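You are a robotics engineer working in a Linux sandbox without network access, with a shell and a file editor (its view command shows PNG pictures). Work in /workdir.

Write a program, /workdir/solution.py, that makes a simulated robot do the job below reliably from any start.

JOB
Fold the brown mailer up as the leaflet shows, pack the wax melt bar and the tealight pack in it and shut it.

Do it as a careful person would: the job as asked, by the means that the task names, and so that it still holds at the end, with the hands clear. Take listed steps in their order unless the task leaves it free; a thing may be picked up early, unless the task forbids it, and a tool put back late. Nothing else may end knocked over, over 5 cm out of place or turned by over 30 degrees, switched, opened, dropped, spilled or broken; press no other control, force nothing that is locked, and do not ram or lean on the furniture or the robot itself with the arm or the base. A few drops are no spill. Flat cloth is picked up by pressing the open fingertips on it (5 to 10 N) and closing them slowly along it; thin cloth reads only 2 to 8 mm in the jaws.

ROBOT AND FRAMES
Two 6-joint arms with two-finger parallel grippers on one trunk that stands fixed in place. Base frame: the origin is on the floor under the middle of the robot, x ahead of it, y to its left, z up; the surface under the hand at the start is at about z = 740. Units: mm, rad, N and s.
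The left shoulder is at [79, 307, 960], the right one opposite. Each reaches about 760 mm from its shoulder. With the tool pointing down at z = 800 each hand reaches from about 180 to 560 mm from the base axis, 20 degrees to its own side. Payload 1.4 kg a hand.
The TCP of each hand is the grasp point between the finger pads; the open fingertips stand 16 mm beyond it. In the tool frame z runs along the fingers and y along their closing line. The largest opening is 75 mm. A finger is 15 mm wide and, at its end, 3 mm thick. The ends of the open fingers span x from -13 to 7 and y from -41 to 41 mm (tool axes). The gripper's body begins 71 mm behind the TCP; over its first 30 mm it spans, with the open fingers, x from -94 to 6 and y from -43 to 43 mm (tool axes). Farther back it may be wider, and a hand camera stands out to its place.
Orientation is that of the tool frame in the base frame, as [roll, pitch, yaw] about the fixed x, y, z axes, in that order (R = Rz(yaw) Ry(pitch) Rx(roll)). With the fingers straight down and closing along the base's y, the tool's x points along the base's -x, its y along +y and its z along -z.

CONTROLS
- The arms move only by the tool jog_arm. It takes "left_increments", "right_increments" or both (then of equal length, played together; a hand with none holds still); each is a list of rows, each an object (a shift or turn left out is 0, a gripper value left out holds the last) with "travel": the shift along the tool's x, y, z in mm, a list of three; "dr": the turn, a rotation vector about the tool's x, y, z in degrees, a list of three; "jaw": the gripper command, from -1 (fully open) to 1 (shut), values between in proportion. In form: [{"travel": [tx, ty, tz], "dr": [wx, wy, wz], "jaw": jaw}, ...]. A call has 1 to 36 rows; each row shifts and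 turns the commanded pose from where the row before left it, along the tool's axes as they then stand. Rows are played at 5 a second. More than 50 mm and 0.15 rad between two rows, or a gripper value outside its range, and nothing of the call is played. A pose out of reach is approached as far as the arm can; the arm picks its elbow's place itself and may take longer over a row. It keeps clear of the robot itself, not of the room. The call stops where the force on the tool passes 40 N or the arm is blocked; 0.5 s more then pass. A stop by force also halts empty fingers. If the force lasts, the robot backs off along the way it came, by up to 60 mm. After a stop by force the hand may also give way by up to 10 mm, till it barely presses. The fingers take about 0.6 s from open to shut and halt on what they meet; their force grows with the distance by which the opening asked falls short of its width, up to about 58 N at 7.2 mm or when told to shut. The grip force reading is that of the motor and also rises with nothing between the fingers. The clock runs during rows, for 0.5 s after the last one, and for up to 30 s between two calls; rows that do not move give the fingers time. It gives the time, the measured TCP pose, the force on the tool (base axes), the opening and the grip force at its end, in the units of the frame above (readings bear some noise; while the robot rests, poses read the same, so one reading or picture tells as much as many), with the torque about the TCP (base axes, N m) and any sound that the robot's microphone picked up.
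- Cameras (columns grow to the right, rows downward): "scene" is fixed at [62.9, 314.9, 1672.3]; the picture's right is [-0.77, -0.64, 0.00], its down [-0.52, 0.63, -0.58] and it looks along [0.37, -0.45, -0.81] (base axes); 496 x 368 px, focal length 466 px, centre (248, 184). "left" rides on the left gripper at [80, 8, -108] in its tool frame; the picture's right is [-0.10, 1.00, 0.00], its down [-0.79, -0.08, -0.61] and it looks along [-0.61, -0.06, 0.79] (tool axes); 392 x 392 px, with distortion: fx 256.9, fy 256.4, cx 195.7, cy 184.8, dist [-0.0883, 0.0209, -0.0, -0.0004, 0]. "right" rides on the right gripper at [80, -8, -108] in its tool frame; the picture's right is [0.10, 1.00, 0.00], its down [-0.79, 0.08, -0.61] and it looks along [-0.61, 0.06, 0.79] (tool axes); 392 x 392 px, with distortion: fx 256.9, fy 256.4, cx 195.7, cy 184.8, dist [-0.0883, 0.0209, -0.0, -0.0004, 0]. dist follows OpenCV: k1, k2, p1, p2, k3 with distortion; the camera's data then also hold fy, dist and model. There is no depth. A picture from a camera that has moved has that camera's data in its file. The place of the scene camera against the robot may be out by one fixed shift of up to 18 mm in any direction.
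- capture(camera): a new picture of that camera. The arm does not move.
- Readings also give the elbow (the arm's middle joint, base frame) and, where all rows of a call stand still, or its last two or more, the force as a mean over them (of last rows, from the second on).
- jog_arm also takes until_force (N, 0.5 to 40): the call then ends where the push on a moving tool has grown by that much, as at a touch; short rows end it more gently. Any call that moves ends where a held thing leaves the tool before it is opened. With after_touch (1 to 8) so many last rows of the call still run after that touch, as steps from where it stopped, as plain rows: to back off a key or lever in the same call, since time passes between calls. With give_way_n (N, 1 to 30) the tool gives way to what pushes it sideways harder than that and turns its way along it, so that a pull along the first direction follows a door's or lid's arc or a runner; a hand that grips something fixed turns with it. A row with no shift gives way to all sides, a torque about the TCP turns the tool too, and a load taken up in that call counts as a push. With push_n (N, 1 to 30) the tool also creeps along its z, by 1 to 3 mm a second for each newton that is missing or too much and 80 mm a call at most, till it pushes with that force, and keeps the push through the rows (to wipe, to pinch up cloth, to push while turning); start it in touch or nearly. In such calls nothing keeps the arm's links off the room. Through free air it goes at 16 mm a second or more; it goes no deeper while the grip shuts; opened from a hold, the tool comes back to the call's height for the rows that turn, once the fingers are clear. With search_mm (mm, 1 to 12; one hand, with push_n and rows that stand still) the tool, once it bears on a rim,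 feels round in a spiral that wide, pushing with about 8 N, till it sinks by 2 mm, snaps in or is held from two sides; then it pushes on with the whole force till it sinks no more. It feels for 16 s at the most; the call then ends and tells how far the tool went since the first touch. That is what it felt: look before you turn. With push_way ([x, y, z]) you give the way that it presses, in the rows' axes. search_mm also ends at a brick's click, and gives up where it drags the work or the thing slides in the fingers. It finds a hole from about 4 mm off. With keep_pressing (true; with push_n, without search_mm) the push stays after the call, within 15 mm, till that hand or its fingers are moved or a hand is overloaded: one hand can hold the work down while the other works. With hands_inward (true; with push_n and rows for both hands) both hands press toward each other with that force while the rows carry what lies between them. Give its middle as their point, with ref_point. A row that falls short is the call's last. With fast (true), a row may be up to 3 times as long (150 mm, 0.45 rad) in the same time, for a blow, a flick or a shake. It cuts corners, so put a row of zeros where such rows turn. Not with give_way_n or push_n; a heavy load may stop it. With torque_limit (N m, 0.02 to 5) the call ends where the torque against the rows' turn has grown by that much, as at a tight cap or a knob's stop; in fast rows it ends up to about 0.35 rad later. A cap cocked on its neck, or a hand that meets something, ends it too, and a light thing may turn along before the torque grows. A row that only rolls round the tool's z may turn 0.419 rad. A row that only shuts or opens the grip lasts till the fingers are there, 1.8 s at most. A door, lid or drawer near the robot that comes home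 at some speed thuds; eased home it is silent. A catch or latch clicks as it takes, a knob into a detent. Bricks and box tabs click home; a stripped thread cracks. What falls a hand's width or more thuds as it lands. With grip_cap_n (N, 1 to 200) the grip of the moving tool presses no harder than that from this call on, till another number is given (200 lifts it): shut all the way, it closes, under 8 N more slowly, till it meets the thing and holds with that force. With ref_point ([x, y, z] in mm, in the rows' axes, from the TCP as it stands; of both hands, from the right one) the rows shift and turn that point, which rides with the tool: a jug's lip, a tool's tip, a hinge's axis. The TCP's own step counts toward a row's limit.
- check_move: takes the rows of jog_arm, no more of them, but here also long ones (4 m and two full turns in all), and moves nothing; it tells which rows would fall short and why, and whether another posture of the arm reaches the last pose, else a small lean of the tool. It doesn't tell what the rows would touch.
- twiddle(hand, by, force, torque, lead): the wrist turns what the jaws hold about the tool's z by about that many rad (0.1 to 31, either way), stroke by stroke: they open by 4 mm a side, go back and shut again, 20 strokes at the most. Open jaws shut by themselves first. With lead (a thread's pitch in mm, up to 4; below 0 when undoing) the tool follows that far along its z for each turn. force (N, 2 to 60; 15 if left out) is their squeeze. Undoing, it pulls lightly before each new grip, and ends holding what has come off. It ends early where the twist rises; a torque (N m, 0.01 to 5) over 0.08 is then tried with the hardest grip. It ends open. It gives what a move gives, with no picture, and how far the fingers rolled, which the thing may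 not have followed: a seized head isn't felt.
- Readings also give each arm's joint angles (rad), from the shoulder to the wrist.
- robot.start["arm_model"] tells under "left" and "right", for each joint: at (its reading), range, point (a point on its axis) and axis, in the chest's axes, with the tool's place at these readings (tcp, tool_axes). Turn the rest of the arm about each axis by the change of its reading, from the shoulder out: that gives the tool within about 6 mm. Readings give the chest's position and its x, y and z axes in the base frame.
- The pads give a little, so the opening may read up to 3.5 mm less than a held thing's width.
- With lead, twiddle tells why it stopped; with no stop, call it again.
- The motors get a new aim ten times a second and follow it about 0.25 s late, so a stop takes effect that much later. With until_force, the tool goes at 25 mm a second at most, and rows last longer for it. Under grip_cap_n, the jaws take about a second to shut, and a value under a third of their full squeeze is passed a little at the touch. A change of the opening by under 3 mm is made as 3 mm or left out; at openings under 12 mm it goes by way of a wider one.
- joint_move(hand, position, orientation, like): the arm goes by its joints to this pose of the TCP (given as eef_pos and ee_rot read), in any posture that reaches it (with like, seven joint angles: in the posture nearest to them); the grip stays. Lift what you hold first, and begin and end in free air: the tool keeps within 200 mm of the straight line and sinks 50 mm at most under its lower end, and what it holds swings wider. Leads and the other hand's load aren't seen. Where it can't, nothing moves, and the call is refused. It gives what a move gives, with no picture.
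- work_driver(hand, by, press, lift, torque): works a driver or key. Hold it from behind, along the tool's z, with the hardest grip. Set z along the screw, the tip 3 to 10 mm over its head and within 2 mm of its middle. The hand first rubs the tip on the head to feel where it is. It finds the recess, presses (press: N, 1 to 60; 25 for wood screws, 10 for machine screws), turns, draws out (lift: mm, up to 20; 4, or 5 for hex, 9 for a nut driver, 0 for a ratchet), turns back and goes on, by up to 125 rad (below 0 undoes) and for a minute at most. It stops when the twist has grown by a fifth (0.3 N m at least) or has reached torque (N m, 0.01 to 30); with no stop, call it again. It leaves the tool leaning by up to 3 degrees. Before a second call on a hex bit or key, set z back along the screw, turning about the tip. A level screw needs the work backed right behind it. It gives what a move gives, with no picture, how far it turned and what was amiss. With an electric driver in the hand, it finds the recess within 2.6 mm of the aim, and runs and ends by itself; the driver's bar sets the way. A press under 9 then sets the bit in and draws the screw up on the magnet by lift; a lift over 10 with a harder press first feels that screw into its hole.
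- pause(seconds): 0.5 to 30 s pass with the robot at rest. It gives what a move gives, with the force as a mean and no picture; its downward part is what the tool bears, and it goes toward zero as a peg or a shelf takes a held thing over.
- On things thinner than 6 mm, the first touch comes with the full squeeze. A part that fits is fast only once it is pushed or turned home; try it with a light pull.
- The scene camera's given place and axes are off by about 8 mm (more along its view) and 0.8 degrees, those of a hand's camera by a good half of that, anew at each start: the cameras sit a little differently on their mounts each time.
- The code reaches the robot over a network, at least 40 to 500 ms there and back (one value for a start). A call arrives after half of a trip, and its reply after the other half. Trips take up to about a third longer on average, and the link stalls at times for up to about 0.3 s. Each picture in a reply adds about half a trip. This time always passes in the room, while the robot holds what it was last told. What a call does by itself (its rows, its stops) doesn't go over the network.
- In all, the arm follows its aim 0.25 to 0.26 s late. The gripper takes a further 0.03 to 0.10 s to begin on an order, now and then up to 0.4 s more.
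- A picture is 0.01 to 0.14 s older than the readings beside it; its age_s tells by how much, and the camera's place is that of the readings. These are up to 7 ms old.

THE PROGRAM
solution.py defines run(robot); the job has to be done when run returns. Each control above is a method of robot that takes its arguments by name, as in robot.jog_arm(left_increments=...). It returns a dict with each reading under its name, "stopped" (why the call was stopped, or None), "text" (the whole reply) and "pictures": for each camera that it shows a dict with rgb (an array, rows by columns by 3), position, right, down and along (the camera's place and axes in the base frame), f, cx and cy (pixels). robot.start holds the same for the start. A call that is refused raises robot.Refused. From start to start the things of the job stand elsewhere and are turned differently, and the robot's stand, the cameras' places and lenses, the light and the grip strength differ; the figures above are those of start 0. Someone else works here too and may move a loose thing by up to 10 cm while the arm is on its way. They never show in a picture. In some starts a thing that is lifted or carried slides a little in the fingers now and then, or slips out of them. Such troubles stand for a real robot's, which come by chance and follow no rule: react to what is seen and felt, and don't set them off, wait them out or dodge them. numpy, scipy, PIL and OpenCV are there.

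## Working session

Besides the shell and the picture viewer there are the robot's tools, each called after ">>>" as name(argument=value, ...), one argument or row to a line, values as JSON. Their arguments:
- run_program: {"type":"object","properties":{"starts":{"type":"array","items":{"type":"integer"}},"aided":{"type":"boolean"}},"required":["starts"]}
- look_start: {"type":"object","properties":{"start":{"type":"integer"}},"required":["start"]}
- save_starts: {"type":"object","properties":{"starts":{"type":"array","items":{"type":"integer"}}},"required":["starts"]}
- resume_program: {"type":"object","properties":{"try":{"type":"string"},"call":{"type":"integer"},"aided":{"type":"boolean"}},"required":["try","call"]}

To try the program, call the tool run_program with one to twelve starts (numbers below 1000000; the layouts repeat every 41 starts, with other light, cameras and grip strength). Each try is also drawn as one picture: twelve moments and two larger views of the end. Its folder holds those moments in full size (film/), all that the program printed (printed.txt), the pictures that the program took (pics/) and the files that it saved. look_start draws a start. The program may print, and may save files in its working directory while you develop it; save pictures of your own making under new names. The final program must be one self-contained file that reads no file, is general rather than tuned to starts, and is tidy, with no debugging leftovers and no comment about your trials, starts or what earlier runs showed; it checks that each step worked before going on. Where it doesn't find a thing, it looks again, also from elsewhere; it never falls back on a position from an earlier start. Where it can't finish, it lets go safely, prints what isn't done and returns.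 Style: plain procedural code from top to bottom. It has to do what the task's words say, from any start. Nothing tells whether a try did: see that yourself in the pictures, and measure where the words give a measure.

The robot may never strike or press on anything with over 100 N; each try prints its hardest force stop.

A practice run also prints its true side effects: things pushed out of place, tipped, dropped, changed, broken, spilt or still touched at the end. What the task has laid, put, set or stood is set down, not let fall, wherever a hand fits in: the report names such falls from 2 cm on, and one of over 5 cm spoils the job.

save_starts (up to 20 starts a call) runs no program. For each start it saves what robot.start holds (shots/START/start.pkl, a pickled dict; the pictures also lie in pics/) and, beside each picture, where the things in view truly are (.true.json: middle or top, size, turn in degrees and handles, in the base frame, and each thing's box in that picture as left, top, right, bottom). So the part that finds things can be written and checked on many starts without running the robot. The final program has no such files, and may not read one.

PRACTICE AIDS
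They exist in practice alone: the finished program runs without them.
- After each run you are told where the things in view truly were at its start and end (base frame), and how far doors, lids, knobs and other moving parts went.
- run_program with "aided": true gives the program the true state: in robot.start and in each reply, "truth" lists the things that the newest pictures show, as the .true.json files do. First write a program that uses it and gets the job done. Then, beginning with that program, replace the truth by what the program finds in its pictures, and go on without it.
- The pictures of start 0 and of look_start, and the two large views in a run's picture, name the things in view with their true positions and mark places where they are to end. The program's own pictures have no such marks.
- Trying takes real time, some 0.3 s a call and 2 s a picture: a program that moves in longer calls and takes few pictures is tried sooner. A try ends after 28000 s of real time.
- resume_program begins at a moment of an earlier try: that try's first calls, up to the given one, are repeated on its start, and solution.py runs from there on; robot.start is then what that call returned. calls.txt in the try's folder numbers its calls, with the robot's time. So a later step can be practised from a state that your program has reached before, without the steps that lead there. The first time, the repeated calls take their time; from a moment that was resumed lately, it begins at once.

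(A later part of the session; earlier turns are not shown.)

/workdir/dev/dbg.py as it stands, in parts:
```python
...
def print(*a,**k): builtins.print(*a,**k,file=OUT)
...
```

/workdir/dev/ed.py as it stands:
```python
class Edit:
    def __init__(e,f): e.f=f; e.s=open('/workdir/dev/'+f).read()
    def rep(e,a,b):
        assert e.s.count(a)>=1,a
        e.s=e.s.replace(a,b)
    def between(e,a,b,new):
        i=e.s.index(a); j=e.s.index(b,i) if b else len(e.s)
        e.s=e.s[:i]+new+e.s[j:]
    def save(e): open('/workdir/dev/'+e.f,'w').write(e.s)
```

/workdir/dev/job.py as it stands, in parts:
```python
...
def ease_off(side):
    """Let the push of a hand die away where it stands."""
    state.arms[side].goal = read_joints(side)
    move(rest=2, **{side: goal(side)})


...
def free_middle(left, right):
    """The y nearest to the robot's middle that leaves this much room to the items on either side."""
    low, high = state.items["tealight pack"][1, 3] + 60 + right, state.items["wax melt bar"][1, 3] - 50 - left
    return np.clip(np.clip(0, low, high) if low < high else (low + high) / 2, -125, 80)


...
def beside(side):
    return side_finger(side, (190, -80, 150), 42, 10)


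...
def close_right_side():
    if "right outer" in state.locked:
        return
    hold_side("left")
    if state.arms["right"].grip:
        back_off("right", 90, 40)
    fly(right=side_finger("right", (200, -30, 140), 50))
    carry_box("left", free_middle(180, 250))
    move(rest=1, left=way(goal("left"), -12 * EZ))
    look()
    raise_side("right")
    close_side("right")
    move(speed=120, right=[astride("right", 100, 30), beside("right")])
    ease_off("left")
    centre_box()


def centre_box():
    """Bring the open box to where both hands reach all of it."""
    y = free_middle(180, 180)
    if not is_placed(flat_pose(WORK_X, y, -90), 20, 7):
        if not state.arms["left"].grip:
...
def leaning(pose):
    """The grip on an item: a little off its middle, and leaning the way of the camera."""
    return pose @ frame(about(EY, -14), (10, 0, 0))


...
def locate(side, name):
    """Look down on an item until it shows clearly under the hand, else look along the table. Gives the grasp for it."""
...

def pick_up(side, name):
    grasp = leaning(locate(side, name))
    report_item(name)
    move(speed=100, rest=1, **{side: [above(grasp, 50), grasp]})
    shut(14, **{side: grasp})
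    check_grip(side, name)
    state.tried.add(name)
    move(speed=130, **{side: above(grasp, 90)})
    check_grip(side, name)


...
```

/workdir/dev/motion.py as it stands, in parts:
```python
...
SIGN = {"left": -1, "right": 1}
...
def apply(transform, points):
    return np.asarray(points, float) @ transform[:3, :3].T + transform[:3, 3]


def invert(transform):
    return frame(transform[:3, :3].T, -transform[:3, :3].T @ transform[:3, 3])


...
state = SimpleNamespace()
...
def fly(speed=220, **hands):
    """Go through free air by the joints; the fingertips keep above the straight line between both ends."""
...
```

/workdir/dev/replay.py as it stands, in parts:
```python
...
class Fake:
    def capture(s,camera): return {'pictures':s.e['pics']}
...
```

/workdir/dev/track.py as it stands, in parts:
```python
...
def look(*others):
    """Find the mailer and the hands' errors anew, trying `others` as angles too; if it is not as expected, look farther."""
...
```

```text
truly, at the start (base frame, mm): brown mailer middle [410.0, -32.0, 741.0], turned -120.0 degrees; wax melt bar middle [465.0, 289.0, 749.0], turned -111.0 degrees; brown mailer inside top [414.0, -34.0, 743.0], turned -120.0 degrees; tealight pack middle [462.0, -363.0, 749.0], turned -89.0 degrees; brown mailer right wall top middle [333.0, -166.0, 741.0], turned to -0.0 degrees (shut 90.0, open 0.0); brown mailer right outer wall middle [350.0, -136.0, 741.0], turned to -0.0 degrees (shut 90.0, open 0.0); brown mailer right inner wall middle [316.0, -196.0, 741.0], turned to -0.0 degrees (shut 90.0, open 0.0); brown mailer front wall middle [338.0, 9.0, 741.0], turned to 0.0 degrees (shut 90.0, open 0.0); brown mailer right back ear middle [427.0, -166.0, 741.0], turned to 0.0 degrees (shut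 90.0, open 0.0); brown mailer left front ear middle [393.0, 102.0, 741.0], turned to -0.0 degrees (shut 90.0, open 0.0); brown mailer right front ear middle [286.0, -85.0, 741.0], turned to -0.0 degrees (shut 90.0, open 0.0); brown mailer right lid wing middle [503.0, -200.0, 741.0], turned to 0.0 degrees (shut 90.0, open 0.0); brown mailer left outer wall middle [470.0, 72.0, 741.0], turned to -0.0 degrees (shut 90.0, open 0.0); brown mailer back wall middle [482.0, -73.0, 741.0], turned to -0.0 degrees (shut 90.0, open 0.0); brown mailer left wall top middle [487.0, 103.0, 741.0], turned to -0.0 degrees (shut 90.0, open 0.0); brown mailer left inner wall middle [504.0, 132.0, 741.0], turned to -0.0 degrees (shut 90.0, open 0.0)
truly, at the end (base frame, mm): brown mailer right wall top middle [400.0, -99.0, 804.0], turned to 93.5 degrees (shut 90.0, open 0.0); brown mailer left wall top middle [397.0, 71.0, 804.0], turned to 92.0 degrees (shut 90.0, open 0.0); brown mailer right outer wall middle [400.0, -103.0, 773.0], turned to 89.6 degrees (shut 90.0, open 0.0); brown mailer right lid wing middle [401.0, -88.0, 779.0], turned to 98.3 degrees (shut 90.0, open 0.0); brown mailer right inner wall middle [400.0, -95.0, 773.0], turned to 85.8 degrees (shut 90.0, open 0.0); brown mailer left outer wall middle [396.0, 74.0, 773.0], turned to 89.6 degrees (shut 90.0, open 0.0); brown mailer left inner wall middle [397.0, 67.0, 774.0], turned to 87.3 degrees (shut 90.0, open 0.0); brown mailer left lid wing middle [398.0, 58.0, 780.0], turned to 103.2 degrees (shut 90.0, open 0.0); brown mailer lid middle [399.0, -14.0, 802.0], turned to 91.5 degrees (shut 90.0, open 0.0); brown mailer front wall middle [346.0, -15.0, 773.0], turned to 89.2 degrees (shut 90.0, open 0.0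); brown mailer tuck flap middle [349.0, -15.0, 772.0], turned to 88.1 degrees (shut 90.0, open 0.0); brown mailer back wall middle [449.0, -13.0, 773.0], turned to 91.2 degrees (shut 90.0, open 0.0)
truly, parts that move: brown mailer right wall top turns from 90 (shut) to 0 (open) degrees: -0 at the start, -0.1 to 99.2 on the way, 93.5 at the end; brown mailer right outer wall turns from 90 (shut) to 0 (open) degrees: -0 at the start, -0 to 90.4 on the way, 89.6 at the end; brown mailer right inner wall turns from 90 (shut) to 0 (open) degrees: -0 at the start, -0 to 110.1 on the way, 85.8 at the end; brown mailer front wall turns from 90 (shut) to 0 (open) degrees: 0 at the start, 0 to 144.3 on the way, 89.2 at the end; brown mailer right back ear turns from 90 (shut) to 0 (open) degrees: 0 at the start, -1.4 to 143.3 on the way, 89.4 at the end; brown mailer left front ear turns from 90 (shut) to 0 (open) degrees: -0 at the start, -21.4 to 142.8 on the way, 89.4 at the end; brown mailer right front ear turns from 90 (shut) to 0 (open) degrees: -0 at the start, -21.4 to 147.9 on the way, 89.4 at the end; brown mailer right lid wing turns from 90 (shut) to 0 (open) degrees: 0 at the start, 0 to 164.9 on the way, 98.3 at the end
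pack_wax: the wax melt bar is not between the fingers
The mailer is folded, packed and shut.
```

```bash
cd /workdir; tail -60 runs/120_start2220/calls.txt | cut -c1-200; ls runs/120_start2220/pics | tail -50 | tr '\n' ' '; ls runs/120_start2220/film
```

```text
258 654.2 s jog_arm
259 655.8 s jog_arm
260 658.2 s jog_arm
261 666.3 s jog_arm
262 668.0 s jog_arm
263 669.7 s jog_arm
264 671.5 s jog_arm
265 673.6 s jog_arm
266 676.4 s jog_arm
267 678.4 s jog_arm
268 680.1 s jog_arm
269 683.1 s jog_arm
270 685.0 s jog_arm
271 686.6 s jog_arm
272 689.9 s jog_arm
273 693.2 s jog_arm
274 693.7 s capture
275 694.4 s capture
276 702.2 s jog_arm
277 702.7 s capture
278 705.8 s jog_arm
279 706.3 s capture
280 710.3 s jog_arm
281 714.6 s jog_arm
282 716.6 s jog_arm
283 718.9 s jog_arm
284 721.1 s jog_arm
285 723.7 s jog_arm
286 724.2 s capture
287 725.0 s capture
288 726.3 s capture
289 735.0 s jog_arm
290 737.6 s jog_arm
291 739.3 s jog_arm
292 741.3 s jog_arm
293 742.5 s jog_arm
294 745.6 s jog_arm
295 746.1 s capture
296 746.8 s capture
297 747.6 s capture
298 766.8 s jog_arm
299 768.0 s jog_arm
300 768.5 s capture
301 769.2 s capture
302 770.0 s capture
303 792.6 s jog_arm
304 793.8 s jog_arm
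305 794.3 s capture
306 795.1 s capture
307 795.8 s capture
308 817.2 s jog_arm
309 819.9 s jog_arm
310 821.9 s jog_arm
311 823.5 s jog_arm
312 826.8 s jog_arm
313 828.8 s jog_arm
314 830.0 s jog_arm
315 833.4 s jog_arm
316 834.6 s jog_arm
317 835.9 s jog_arm
232_right.json 232_right.png 234_left.json 234_left.png 235_right.json 235_right.png 244_left.json 244_left.png 245_right.json 245_right.png 282_left.json 282_left.png 283_right.json 283_right.png 291_left.json 291_left.png 292_right.json 292_right.png 320_left.json 320_left.png 321_right.json 321_right.png 323_left.json 323_left.png 325_left.json 325_left.png 332_left.json 332_left.png 333_right.json 333_right.png 334_scene.json 334_scene.png 341_left.json 341_left.png 342_right.json 342_right.png 343_scene.json 343_scene.png 346_left.json 346_left.png 347_right.json 347_right.png 348_scene.json 348_scene.png 351_left.json 351_left.png 352_right.json 352_right.png 353_scene.json 353_scene.png 00_0s.png
01_50s.png
02_75s.png
03_115s.png
04_169s.png
05_215s.png
06_290s.png
07_361s.png
08_501s.png
09_690s.png
10_748s.png
11_836s.png
```

View /workdir/runs/120_start2220/film.png

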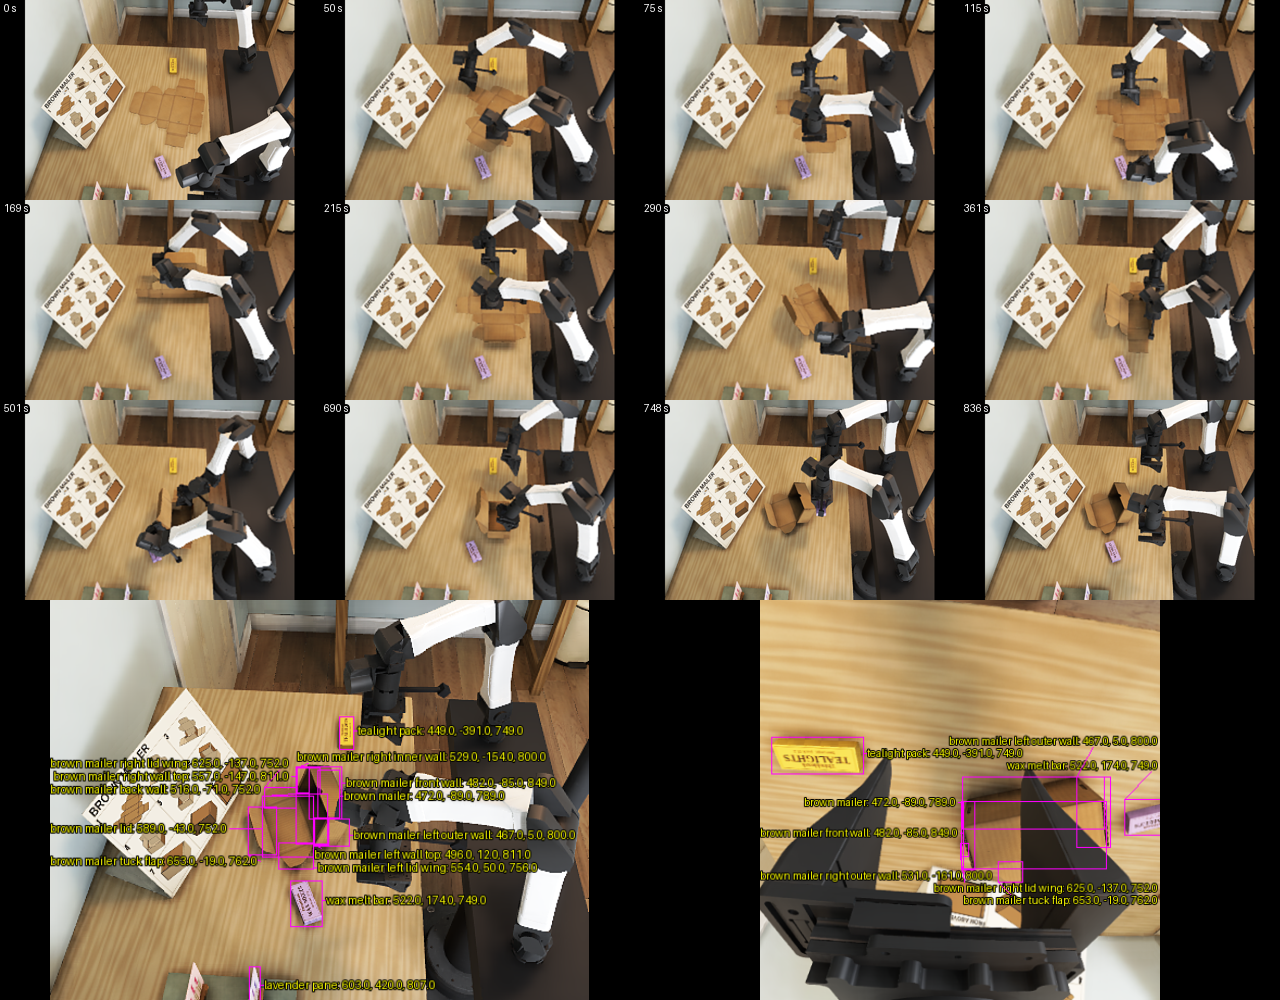

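```bash
cd /workdir; P=runs/120_start2220/pics; python3 dev/mont.py v/m.png 4 1 $P/320_left.png $P/321_right.png $P/323_left.png $P/325_left.png $P/332_left.png $P/333_right.png $P/334_scene.png runs/120_start2220/film/09_690s.png; cat dev/probe.py; cat dev/mont.py
```

```text
def run(robot):
    print([l for l in robot.start["text"].splitlines() if l.startswith("left_")][:6])
    seen={}
    for c in ("right","left","scene"):
        for t in robot.capture(camera=c).get("truth",[]): seen[t["name"]]=t
    for n in ("brown mailer","tealight pack","wax melt bar","brown mailer lid","brown mailer right lid wing","brown mailer left lid wing"):
        t=seen.get(n,{}); print(n,{k:t.get(k) for k in ("centre","yaw","tilt","now")})
import sys, cv2, numpy as np, glob, os
# usage: mont.py out cols scale [rot] files...
out=sys.argv[1]; cols=int(sys.argv[2]); sc=float(sys.argv[3]); fs=sys.argv[4:]
rot=False
if fs[0]=='rot': rot=True; fs=fs[1:]
ims=[]
for f in fs:
    im=cv2.imread(f)
    if rot and ('left' in f or 'right' in f): im=im[::-1,::-1].copy()
    im=cv2.resize(im,None,fx=sc,fy=sc,interpolation=cv2.INTER_CUBIC if sc>1 else cv2.INTER_AREA)
    cv2.putText(im,os.path.basename(f)[:-4],(3,13),0,0.45,(0,0,0),3);cv2.putText(im,os.path.basename(f)[:-4],(3,13),0,0.45,(255,255,255),1)
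    ims.append(im)
h=max(i.shape[0] for i in ims);w=max(i.shape[1] for i in ims)
rows=(len(ims)+cols-1)//cols
M=np.zeros((h*rows,w*cols,3),np.uint8)
for k,im in enumerate(ims): M[k//cols*h:k//cols*h+im.shape[0],k%cols*w:k%cols*w+im.shape[1]]=im
cv2.imwrite(out,M)
```

View /workdir/v/m.png

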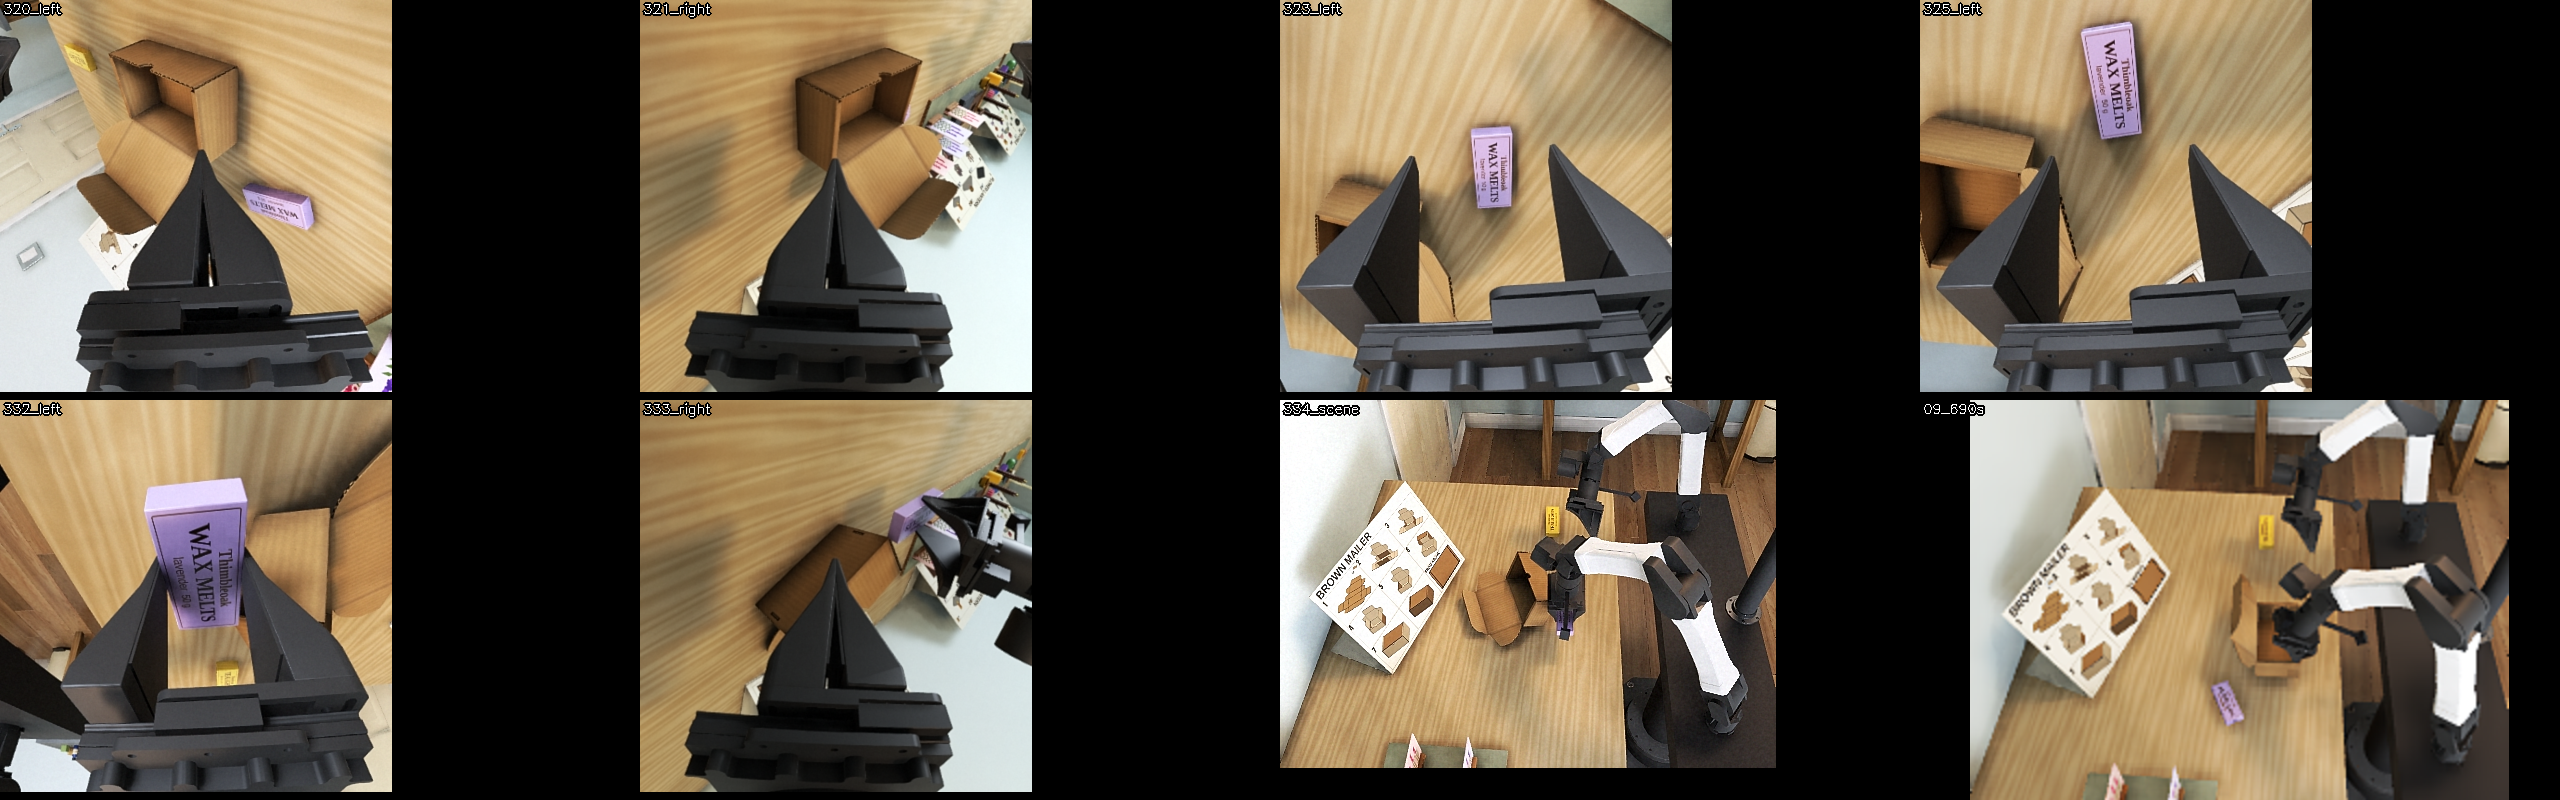

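```bash
cd /workdir; cat > dev/probe.py <<'P'
def run(robot):
    print([l for l in robot.start["text"].splitlines() if l.startswith("left_")][:2])
    seen={}
    for c in ("right","left","scene"):
        for t in robot.capture(camera=c).get("truth",[]): seen[t["name"]]=t
    for n in ("brown mailer","wax melt bar","brown mailer lid","brown mailer left lid wing"):
        t=seen.get(n,{}); print(n,{k:t.get(k) for k in ("centre","yaw","tilt","now")})
P
cp dev/probe.py solution.py
```

```text
(no output)
```

>>> resume_program(
  try="120_start2220",
  call=280,
  aided=true,
)

```text
start 2220: the program ran to its end; ended at 713 s after 3 calls; force stops 0; side effects: none; picture: runs/121_start2220/film.png
truly, at the start (base frame, mm): brown mailer middle [393.0, -81.0, 741.0], turned -98.0 degrees; wax melt bar middle [472.0, 248.0, 749.0], turned -64.0 degrees; brown mailer inside top [396.0, -82.0, 743.0], turned -98.0 degrees; tealight pack middle [449.0, -391.0, 749.0], turned -88.0 degrees; lavender pane middle [603.0, 420.0, 807.0], turned -90.0 degrees; brown mailer right inner wall middle [366.0, -268.0, 741.0], turned to -0.0 degrees (shut 90.0, open 0.0); heather pane middle [603.0, 545.0, 807.0], turned -90.0 degrees; brown mailer right wall top middle [371.0, -235.0, 741.0], turned to -0.0 degrees (shut 90.0, open 0.0); brown mailer left inner wall middle [419.0, 105.0, 741.0], turned to -0.0 degrees (shut 90.0, open 0.0); brown mailer right outer wall middle [376.0, -200.0, 741.0], turned to -0.0 degrees (shut 90.0, open 0.0); brown mailer right front ear middle [297.0, -177.0, 741.0], turned to -0.0 degrees (shut 90.0, open 0.0); brown mailer left wall top middle [414.0, 72.0, 741.0], turned to -0.0 degrees (shut 90.0, open 0.0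)
truly, at the end (base frame, mm): brown mailer middle [443.0, 2.0, 789.0], turned -90.0 degrees; wax melt bar middle [519.0, 174.0, 749.0], turned -64.0 degrees; brown mailer inside top [446.0, 2.0, 786.0], turned -90.0 degrees; tealight pack middle [449.0, -391.0, 749.0], turned -88.0 degrees; brown mailer left lid wing middle [569.0, 102.0, 756.0], turned to 10.1 degrees (shut 90.0, open 0.0); brown mailer left outer wall middle [472.0, 91.0, 800.0], turned to 89.6 degrees (shut 90.0, open 0.0); brown mailer back wall middle [491.0, 2.0, 752.0], turned to 89.3 degrees (shut 90.0, open 0.0); brown mailer lid middle [569.0, 3.0, 752.0], turned to -32.4 degrees (shut 90.0, open 0.0); brown mailer right outer wall middle [473.0, -86.0, 800.0], turned to 89.6 degrees (shut 90.0, open 0.0); brown mailer right inner wall middle [473.0, -79.0, 800.0], turned to 85.9 degrees (shut 90.0, open 0.0); brown mailer front wall middle [454.0, 2.0, 849.0], turned to 89.2 degrees (shut 90.0, open 0.0); brown mailer tuck flap middle [637.0, 3.0, 762.0], turned to 59.1 degrees (shut 90.0, open 0.0); brown mailer right wall top middle [502.0, -83.0, 811.0], turned to 93.5 degrees (shut 90.0, open 0.0); lavender pane middle [603.0, 420.0, 807.0], turned -90.0 degrees; brown mailer right lid wing middle [570.0, -97.0, 752.0], turned to 0.3 degrees (shut 90.0, open 0.0); heather pane middle [723.0, 420.0, 807.0], turned -90.0 degrees
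truly, parts that move: brown mailer right inner wall turns from 90 (shut) to 0 (open) degrees: -0 at the start, -0 to 110 on the way, 85.9 at the end; brown mailer right wall top turns from 90 (shut) to 0 (open) degrees: -0 at the start, -0.1 to 99.3 on the way, 93.5 at the end; brown mailer left inner wall turns from 90 (shut) to 0 (open) degrees: -0 at the start, -0.1 to 110.7 on the way, 86.8 at the end; brown mailer right outer wall turns from 90 (shut) to 0 (open) degrees: -0 at the start, -0 to 90.4 on the way, 89.6 at the end; brown mailer right front ear turns from 90 (shut) to 0 (open) degrees: -0 at the start, -23.8 to 150.4 on the way, 89.4 at the end; brown mailer left wall top turns from 90 (shut) to 0 (open) degrees: -0 at the start, -0.1 to 94.3 on the way, 92.5 at the end; brown mailer front wall turns from 90 (shut) to 0 (open) degrees: 0 at the start, 0 to 145.1 on the way, 89.2 at the end; brown mailer left front ear turns from 90 (shut) to 0 (open) degrees: -0 at the start, -23.8 to 140.4 on the way, 89.4 at the end
['left_eef_pos: [518.7, 187.3, 761.8]', 'left_ee_rot: [-3.119, 0.237, 2.016]']
brown mailer {'centre': [443.0, 2.0, 789.0], 'yaw': -90.0, 'tilt': 69, 'now': None}
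wax melt bar {'centre': [519.0, 174.0, 749.0], 'yaw': -64.0, 'tilt': 0, 'now': None}
brown mailer lid {'centre': [569.0, 3.0, 752.0], 'yaw': None, 'tilt': None, 'now': -32.4}
brown mailer left lid wing {'centre': [569.0, 102.0, 756.0], 'yaw': None, 'tilt': None, 'now': 10.1}
```

>>> resume_program(
  try="120_start2220",
  call=282,
  aided=true,
)

```text
start 2220: the program ran to its end; ended at 719 s after 3 calls; force stops 0; side effects: wax melts is still touched; picture: runs/122_start2220/film.png
truly, at the start (base frame, mm): brown mailer middle [393.0, -81.0, 741.0], turned -98.0 degrees; wax melt bar middle [472.0, 248.0, 749.0], turned -64.0 degrees; brown mailer inside top [396.0, -82.0, 743.0], turned -98.0 degrees; tealight pack middle [449.0, -391.0, 749.0], turned -88.0 degrees; lavender pane middle [603.0, 420.0, 807.0], turned -90.0 degrees; brown mailer right inner wall middle [366.0, -268.0, 741.0], turned to -0.0 degrees (shut 90.0, open 0.0); heather pane middle [603.0, 545.0, 807.0], turned -90.0 degrees; brown mailer right wall top middle [371.0, -235.0, 741.0], turned to -0.0 degrees (shut 90.0, open 0.0); brown mailer left inner wall middle [419.0, 105.0, 741.0], turned to -0.0 degrees (shut 90.0, open 0.0); brown mailer right outer wall middle [376.0, -200.0, 741.0], turned to -0.0 degrees (shut 90.0, open 0.0); brown mailer right front ear middle [297.0, -177.0, 741.0], turned to -0.0 degrees (shut 90.0, open 0.0); brown mailer left wall top middle [414.0, 72.0, 741.0], turned to -0.0 degrees (shut 90.0, open 0.0)
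truly, at the end (base frame, mm): brown mailer middle [443.0, 2.0, 789.0], turned -90.0 degrees; wax melt bar middle [523.0, 175.0, 749.0], turned -66.0 degrees; brown mailer inside top [446.0, 2.0, 786.0], turned -90.0 degrees; tealight pack middle [449.0, -391.0, 749.0], turned -88.0 degrees; brown mailer left lid wing middle [569.0, 102.0, 756.0], turned to 10.1 degrees (shut 90.0, open 0.0); brown mailer left outer wall middle [472.0, 91.0, 800.0], turned to 89.6 degrees (shut 90.0, open 0.0); brown mailer back wall middle [491.0, 2.0, 752.0], turned to 89.3 degrees (shut 90.0, open 0.0); brown mailer lid middle [569.0, 3.0, 752.0], turned to -32.4 degrees (shut 90.0, open 0.0); brown mailer right outer wall middle [473.0, -86.0, 800.0], turned to 89.6 degrees (shut 90.0, open 0.0); brown mailer right inner wall middle [473.0, -79.0, 800.0], turned to 85.9 degrees (shut 90.0, open 0.0); brown mailer front wall middle [454.0, 2.0, 849.0], turned to 89.2 degrees (shut 90.0, open 0.0); brown mailer tuck flap middle [637.0, 3.0, 762.0], turned to 59.1 degrees (shut 90.0, open 0.0); brown mailer right wall top middle [502.0, -83.0, 811.0], turned to 93.5 degrees (shut 90.0, open 0.0); lavender pane middle [603.0, 420.0, 807.0], turned -90.0 degrees; brown mailer right lid wing middle [570.0, -97.0, 752.0], turned to 0.3 degrees (shut 90.0, open 0.0); heather pane middle [723.0, 420.0, 807.0], turned -90.0 degrees
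truly, parts that move: brown mailer right inner wall turns from 90 (shut) to 0 (open) degrees: -0 at the start, -0 to 85.9 on the way, 85.9 at the end; brown mailer right wall top turns from 90 (shut) to 0 (open) degrees: -0 at the start, -0 to 93.5 on the way, 93.5 at the end; brown mailer left inner wall turns from 90 (shut) to 0 (open) degrees: -0 at the start, -0 to 86.8 on the way, 86.8 at the end; brown mailer right outer wall turns from 90 (shut) to 0 (open) degrees: -0 at the start, -0 to 89.6 on the way, 89.6 at the end; brown mailer right front ear turns from 90 (shut) to 0 (open) degrees: -0 at the start, -0 to 89.4 on the way, 89.4 at the end; brown mailer left wall top turns from 90 (shut) to 0 (open) degrees: -0 at the start, -0 to 92.5 on the way, 92.5 at the end; brown mailer left lid wing turns from 90 (shut) to 0 (open) degrees: 10.1 at the start, 10.1 to 10.1 on the way, 10.1 at the end; brown mailer left outer wall turns from 90 (shut) to 0 (open) degrees: 89.5 at the start, 89.5 to 89.6 on the way, 89.6 at the end
['left_eef_pos: [518.0, 187.2, 760.2]', 'left_ee_rot: [-3.117, 0.239, 2.013]']
brown mailer {'centre': [443.0, 2.0, 789.0], 'yaw': -90.0, 'tilt': 69, 'now': None}
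wax melt bar {'centre': [523.0, 175.0, 749.0], 'yaw': -66.0, 'tilt': 0, 'now': None}
brown mailer lid {'centre': [569.0, 3.0, 752.0], 'yaw': None, 'tilt': None, 'now': -32.4}
brown mailer left lid wing {'centre': [569.0, 102.0, 756.0], 'yaw': None, 'tilt': None, 'now': 10.1}
```

```bash
cd /workdir; cp dev/sol_120.py solution.py
```

```text
(no output)
```

```bash
cd /workdir; for s in 2223 2232; do ls runs/120_start$s/pics/*.png | sed 's/.*\///;s/.png//' | sort -n | awk -F_ '$1>300' | tr '\n' ' '; echo; done
```

```text
321_left 322_right 324_left 343_left 344_right 345_scene 347_left 348_right 350_left 357_left 358_right 365_left 366_right 369_right 377_left 378_right 384_left 385_right 387_left 388_right 391_left 392_right 400_left 401_right 407_left 408_right 415_left 416_right 426_left 427_right 429_left 430_right 432_left 433_right 437_left 438_right 441_left 442_right 444_left 445_right 447_left 448_right 451_left 452_right 458_left 459_right 
304_left 305_right 333_left 334_right 336_left 338_left 357_left 358_right 359_scene 361_left 362_right 364_left 371_left 372_right 379_left 380_right 383_right 390_left 391_right 398_left 399_right 401_left 402_right 405_left 406_right 414_left 415_right 421_left 422_right 429_left 430_right 440_left 441_right 443_left 444_right 446_left 447_right 450_left 451_right 454_left 455_right 457_left 458_right 461_left 462_right 464_left 465_right 468_left 469_right 475_left 476_right 
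```

```bash
cd /workdir; P=runs/120_start2223/pics; Q=runs/120_start2232/pics; python3 dev/mont.py v/m.png 5 0.8 $P/324_left.png $P/343_left.png $P/345_scene.png $P/350_left.png $P/365_left.png $Q/336_left.png $Q/338_left.png $Q/359_scene.png $Q/364_left.png $Q/379_left.png; sed -n '300,318p' runs/120_start2223/calls.txt | tr '\n' ';'
```

```text
300 604.9 s capture;301 605.0 s capture;302 605.1 s capture;303 617.9 s jog_arm;304 618.0 s capture;305 618.1 s capture;306 622.5 s jog_arm;307 622.5 s capture;308 625.9 s jog_arm;309 629.5 s jog_arm;310 631.0 s jog_arm;311 632.9 s jog_arm;312 634.3 s jog_arm;313 636.5 s jog_arm;314 636.6 s capture;315 636.7 s capture;316 639.9 s jog_arm;317 641.9 s jog_arm;318 643.3 s jog_arm;
```

View /workdir/v/m.png

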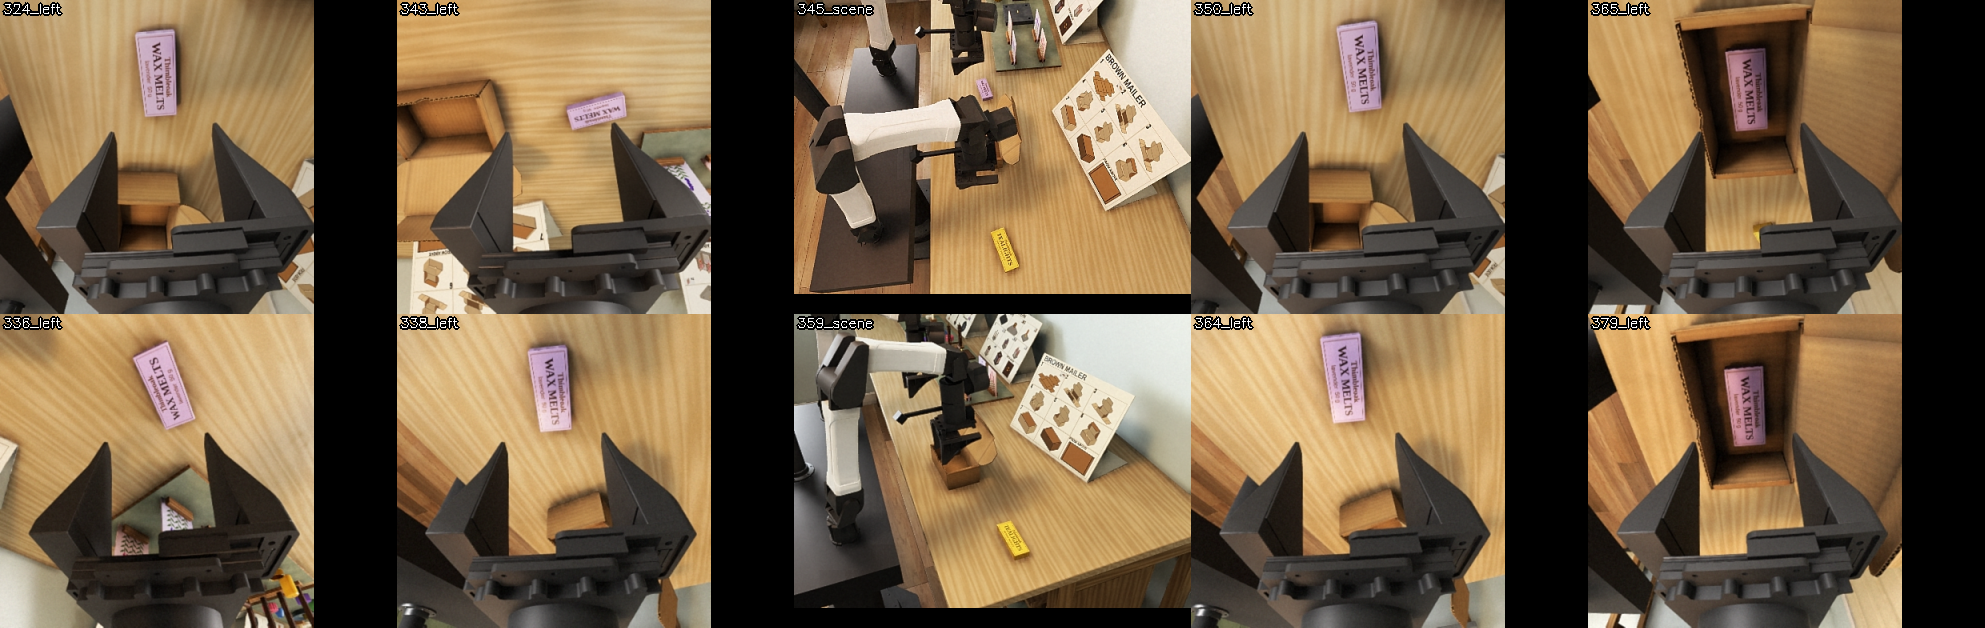

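```bash
cd /workdir/dev; cp job.py job_120.py; python3 - <<'P'
from ed import Edit
e=Edit('job.py')
e.rep("""    ease_off("left")
    centre_box()


def centre_box():
    \"\"\"Bring the open box to where both hands reach all of it.\"\"\"
    y = free_middle(180, 180)
    if not""","""    ease_off("left")
    set_box_at(free_middle(180, 180))


def set_box_at(y):
    \"\"\"Bring the open box square to the robot, where both hands reach all of it.\"\"\"
    if not""")
e.rep("""    look()
    centre_box()
""","""    look()
    set_box_at(np.clip(state.box[1, 3], -55, 55))
""")
e.rep("""def pick_up(side, name):
    grasp = leaning(locate(side, name))
""","""def room_lacking(side, grasp):
    \"\"\"By how much the gripper's body, fingers or camera would come too near the lid's wing on their way down.\"\"\"
    outline = [(x, y, z) for x, z in ((-94, -87), (0, 0), (110, -124)) for y in (-43, 43)]
    return 140 - (SIGN[side] * apply(invert(state.box) @ grasp, outline)[:, 0]).min()


def pick_up(side, name):
    grasp = leaning(locate(side, name))
    lack = room_lacking(side, grasp)
    print('  lack', round(lack))
    if lack > 0:
        fly(**{side: beside(side)})
        set_box_at(np.clip(state.box[1, 3] + SIGN[side] * (lack + 25), -130, 110))
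        grasp = leaning(locate(side, name))
""")
e.save()
P
grep -n centre_box job.py; ./B; sed -n 1,40p model.py
```

```text
# ---------------------------------------------------------------- the mailer

HALF_DEPTH, WALL, LID, FLAP = 51.5, 63.0, 99.6, 58.0
FLAP_TIP = HALF_DEPTH + WALL + LID + FLAP
FRONT, BACK = -1, 1
WORK_X = 405.0


def cut_panels():
    """Each panel's parent and its outline on the flat blank; the first two corners lie on its crease."""
    def symmetric(half):
        return [(-half[0][0], half[0][1])] + half + [(-x, y) for x, y in half[:0:-1]]

    panels = {"base": (None, symmetric([(88.2, -51.5), (88.2, 51.5)])),
              "front": ("base", [(-x, -y) for x, y in
                                 symmetric([(84.9, 51.5), (84.9, 114.5), (12, 114.5), (8, 106), (0.1, 103)])]),
              "back": ("base", symmetric([(84.9, 51.5), (84.9, 114.5)])),
              "lid": ("back", symmetric([(77.1, 114.5), (77.1, 214.1)])),
              "flap": ("lid", symmetric([(72, 214.1), (72, 252), (66.5, 266.5), (52, 272)]))}
    ear = [(84.9, 113), (84.9, 55), (128, 55), (131.5, 59), (131.5, 97), (108, 111)]
    for side in SIDES:
        for name, parent, outline in (
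                ("back ear", "back", ear), ("front ear", "front", [(x, -y) for x, y in ear[1::-1] + ear[:1:-1]]),
                ("outer", "base", [(88.2, 53), (88.2, -53), (151.3, -53), (151.3, 53)]),
                ("top", side + " outer", [(151.3, 51), (151.3, -51), (158.2, -51), (158.2, 51)]),
                ("inner", side + " top", [(158.2, 49), (158.2, -49), (219.3, -46), (219.3, 46)]),
                ("lid wing", "lid", [(77.1, 209), (77.1, 116), (90, 119), (105, 129), (120, 146), (130, 160), (130, 190)])):
            if side == "left":
                outline = [(-x, y) for x, y in outline[1::-1] + outline[:1:-1]]
            panels[f"{side} {name}"] = (parent, outline)
    return {name: (parent, np.array([(x, y, 1.5) for x, y in outline])) for name, (parent, outline) in panels.items()}


PANELS = cut_panels()
HINGES = list(PANELS)[1:]


def fold(angles):
    """Where each panel is, in the mailer's frame, at these angles of the creases."""
```

>>> run_program(
  starts=[2220,2126],
  aided=true,
)

```text
start 2220: the program ran to its end; ended at 1031 s after 401 calls; force stops 0; side effects: none; picture: runs/123_start2220/film.png
truly, at the start (base frame, mm): brown mailer middle [393.0, -81.0, 741.0], turned -98.0 degrees; wax melt bar middle [472.0, 248.0, 749.0], turned -64.0 degrees; brown mailer inside top [396.0, -82.0, 743.0], turned -98.0 degrees; tealight pack middle [449.0, -391.0, 749.0], turned -88.0 degrees; lavender pane middle [603.0, 420.0, 807.0], turned -90.0 degrees; brown mailer right inner wall middle [366.0, -268.0, 741.0], turned to -0.0 degrees (shut 90.0, open 0.0); heather pane middle [603.0, 545.0, 807.0], turned -90.0 degrees; brown mailer right wall top middle [371.0, -235.0, 741.0], turned to -0.0 degrees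 (shut 90.0, open 0.0); brown mailer left inner wall middle [419.0, 105.0, 741.0], turned to -0.0 degrees (shut 90.0, open 0.0); brown mailer right outer wall middle [376.0, -200.0, 741.0], turned to -0.0 degrees (shut 90.0, open 0.0); brown mailer right front ear middle [297.0, -177.0, 741.0], turned to -0.0 degrees (shut 90.0, open 0.0); brown mailer left wall top middle [414.0, 72.0, 741.0], turned to -0.0 degrees (shut 90.0, open 0.0)
truly, at the end (base frame, mm): brown mailer right wall top middle [407.0, -100.0, 804.0], turned to 93.3 degrees (shut 90.0, open 0.0); brown mailer left wall top middle [403.0, 70.0, 804.0], turned to 92.5 degrees (shut 90.0, open 0.0); brown mailer right outer wall middle [407.0, -104.0, 773.0], turned to 89.6 degrees (shut 90.0, open 0.0); brown mailer right lid wing middle [408.0, -90.0, 779.0], turned to 94.2 degrees (shut 90.0, open 0.0); brown mailer right inner wall middle [407.0, -96.0, 773.0], turned to 86.1 degrees (shut 90.0, open 0.0); brown mailer left outer wall middle [403.0, 73.0, 773.0], turned to 89.6 degrees (shut 90.0, open 0.0); brown mailer left inner wall middle [403.0, 66.0, 774.0], turned to 86.8 degrees (shut 90.0, open 0.0); brown mailer left lid wing middle [405.0, 57.0, 780.0], turned to 103.2 degrees (shut 90.0, open 0.0); brown mailer lid middle [405.0, -15.0, 802.0], turned to 91.5 degrees (shut 90.0, open 0.0); brown mailer front wall middle [353.0, -16.0, 773.0], turned to 89.2 degrees (shut 90.0, open 0.0); brown mailer tuck flap middle [356.0, -16.0, 772.0], turned to 88.1 degrees (shut 90.0, open 0.0); brown mailer back wall middle [456.0, -14.0, 773.0], turned to 91.2 degrees (shut 90.0, open 0.0); lavender pane middle [603.0, 420.0, 807.0], turned -90.0 degrees
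truly, parts that move: brown mailer right inner wall turns from 90 (shut) to 0 (open) degrees: -0 at the start, -0 to 109.9 on the way, 86.1 at the end; brown mailer right wall top turns from 90 (shut) to 0 (open) degrees: -0 at the start, -0.1 to 99.3 on the way, 93.3 at the end; brown mailer left inner wall turns from 90 (shut) to 0 (open) degrees: -0 at the start, -0.1 to 109.9 on the way, 86.8 at the end; brown mailer right outer wall turns from 90 (shut) to 0 (open) degrees: -0 at the start, -0 to 90.4 on the way, 89.6 at the end; brown mailer right front ear turns from 90 (shut) to 0 (open) degrees: -0 at the start, -27.9 to 150.1 on the way, 89.4 at the end; brown mailer left wall top turns from 90 (shut) to 0 (open) degrees: -0 at the start, -0.1 to 95.6 on the way, 92.5 at the end; brown mailer front wall turns from 90 (shut) to 0 (open) degrees: 0 at the start, 0 to 147.1 on the way, 89.2 at the end; brown mailer left front ear turns from 90 (shut) to 0 (open) degrees: -0 at the start, -27.9 to 141 on the way, 89.4 at the end
start_front_crease: the front panel does not stay folded
END

start 2126: the program ran to its end; ended at 802 s after 396 calls; force stops 0; side effects: none; picture: runs/123_start2126/film.png
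truly, at the start (base frame, mm): brown mailer middle [486.0, 11.0, 741.0], turned -92.0 degrees; wax melt bar middle [470.0, 294.0, 749.0], turned -107.0 degrees; brown mailer inside top [490.0, 10.0, 743.0], turned -92.0 degrees; tealight pack middle [482.0, -339.0, 749.0], turned -95.0 degrees; brown mailer right front ear middle [401.0, -95.0, 741.0], turned to -0.0 degrees (shut 90.0, open 0.0); brown mailer front wall middle [403.0, 13.0, 741.0], turned to 0.0 degrees (shut 90.0, open 0.0); brown mailer right outer wall middle [482.0, -109.0, 741.0], turned to -0.0 degrees (shut 90.0, open 0.0); brown mailer right wall top middle [481.0, -144.0, 741.0], turned to -0.0 degrees (shut 90.0, open 0.0); brown mailer right inner wall middle [480.0, -178.0, 741.0], turned to -0.0 degrees (shut 90.0, open 0.0); brown mailer left front ear middle [407.0, 120.0, 741.0], turned to -0.0 degrees (shut 90.0, open 0.0); brown mailer right back ear middle [564.0, -99.0, 741.0], turned to 0.0 degrees (shut 90.0, open 0.0); brown mailer back wall middle [569.0, 8.0, 741.0], turned to -0.0 degrees (shut 90.0, open 0.0); brown mailer left outer wall middle [489.0, 130.0, 741.0], turned to -0.0 degrees (shut 90.0, open 0.0); brown mailer left wall top middle [490.0, 165.0, 741.0], turned to -0.0 degrees (shut 90.0, open 0.0); brown mailer right lid wing middle [647.0, -94.0, 741.0], turned to 0.0 degrees (shut 90.0, open 0.0); brown mailer left back ear middle [570.0, 116.0, 741.0], turned to 0.0 degrees (shut 90.0, open 0.0)
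truly, at the end (base frame, mm): brown mailer right wall top middle [401.0, -105.0, 804.0], turned to 93.8 degrees (shut 90.0, open 0.0); brown mailer left wall top middle [396.0, 65.0, 804.0], turned to 92.5 degrees (shut 90.0, open 0.0); brown mailer right outer wall middle [402.0, -108.0, 773.0], turned to 89.6 degrees (shut 90.0, open 0.0); brown mailer right lid wing middle [403.0, -94.0, 779.0], turned to 98.3 degrees (shut 90.0, open 0.0); brown mailer right inner wall middle [401.0, -101.0, 773.0], turned to 85.5 degrees (shut 90.0, open 0.0); brown mailer left outer wall middle [395.0, 69.0, 773.0], turned to 89.6 degrees (shut 90.0, open 0.0); brown mailer left inner wall middle [396.0, 61.0, 774.0], turned to 86.8 degrees (shut 90.0, open 0.0); brown mailer left lid wing middle [398.0, 52.0, 780.0], turned to 103.2 degrees (shut 90.0, open 0.0); brown mailer lid middle [399.0, -20.0, 802.0], turned to 91.5 degrees (shut 90.0, open 0.0); brown mailer front wall middle [347.0, -22.0, 773.0], turned to 89.2 degrees (shut 90.0, open 0.0); brown mailer tuck flap middle [350.0, -22.0, 772.0], turned to 88.1 degrees (shut 90.0, open 0.0); brown mailer back wall middle [449.0, -18.0, 773.0], turned to 91.2 degrees (shut 90.0, open 0.0)
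truly, parts that move: brown mailer right front ear turns from 90 (shut) to 0 (open) degrees: -0 at the start, -28.1 to 148.6 on the way, 89.4 at the end; brown mailer front wall turns from 90 (shut) to 0 (open) degrees: 0 at the start, 0 to 147.2 on the way, 89.2 at the end; brown mailer right outer wall turns from 90 (shut) to 0 (open) degrees: -0 at the start, -0 to 90.4 on the way, 89.6 at the end; brown mailer right wall top turns from 90 (shut) to 0 (open) degrees: -0 at the start, -0.2 to 99.3 on the way, 93.8 at the end; brown mailer right inner wall turns from 90 (shut) to 0 (open) degrees: -0 at the start, -0 to 110.2 on the way, 85.5 at the end; brown mailer left front ear turns from 90 (shut) to 0 (open) degrees: -0 at the start, -28.1 to 141.3 on the way, 89.4 at the end; brown mailer right back ear turns from 90 (shut) to 0 (open) degrees: 0 at the start, -6.2 to 140.1 on the way, 89.5 at the end; brown mailer back wall turns from 90 (shut) to 0 (open) degrees: -0 at the start, -0 to 105.5 on the way, 91.2 at the end
END
```

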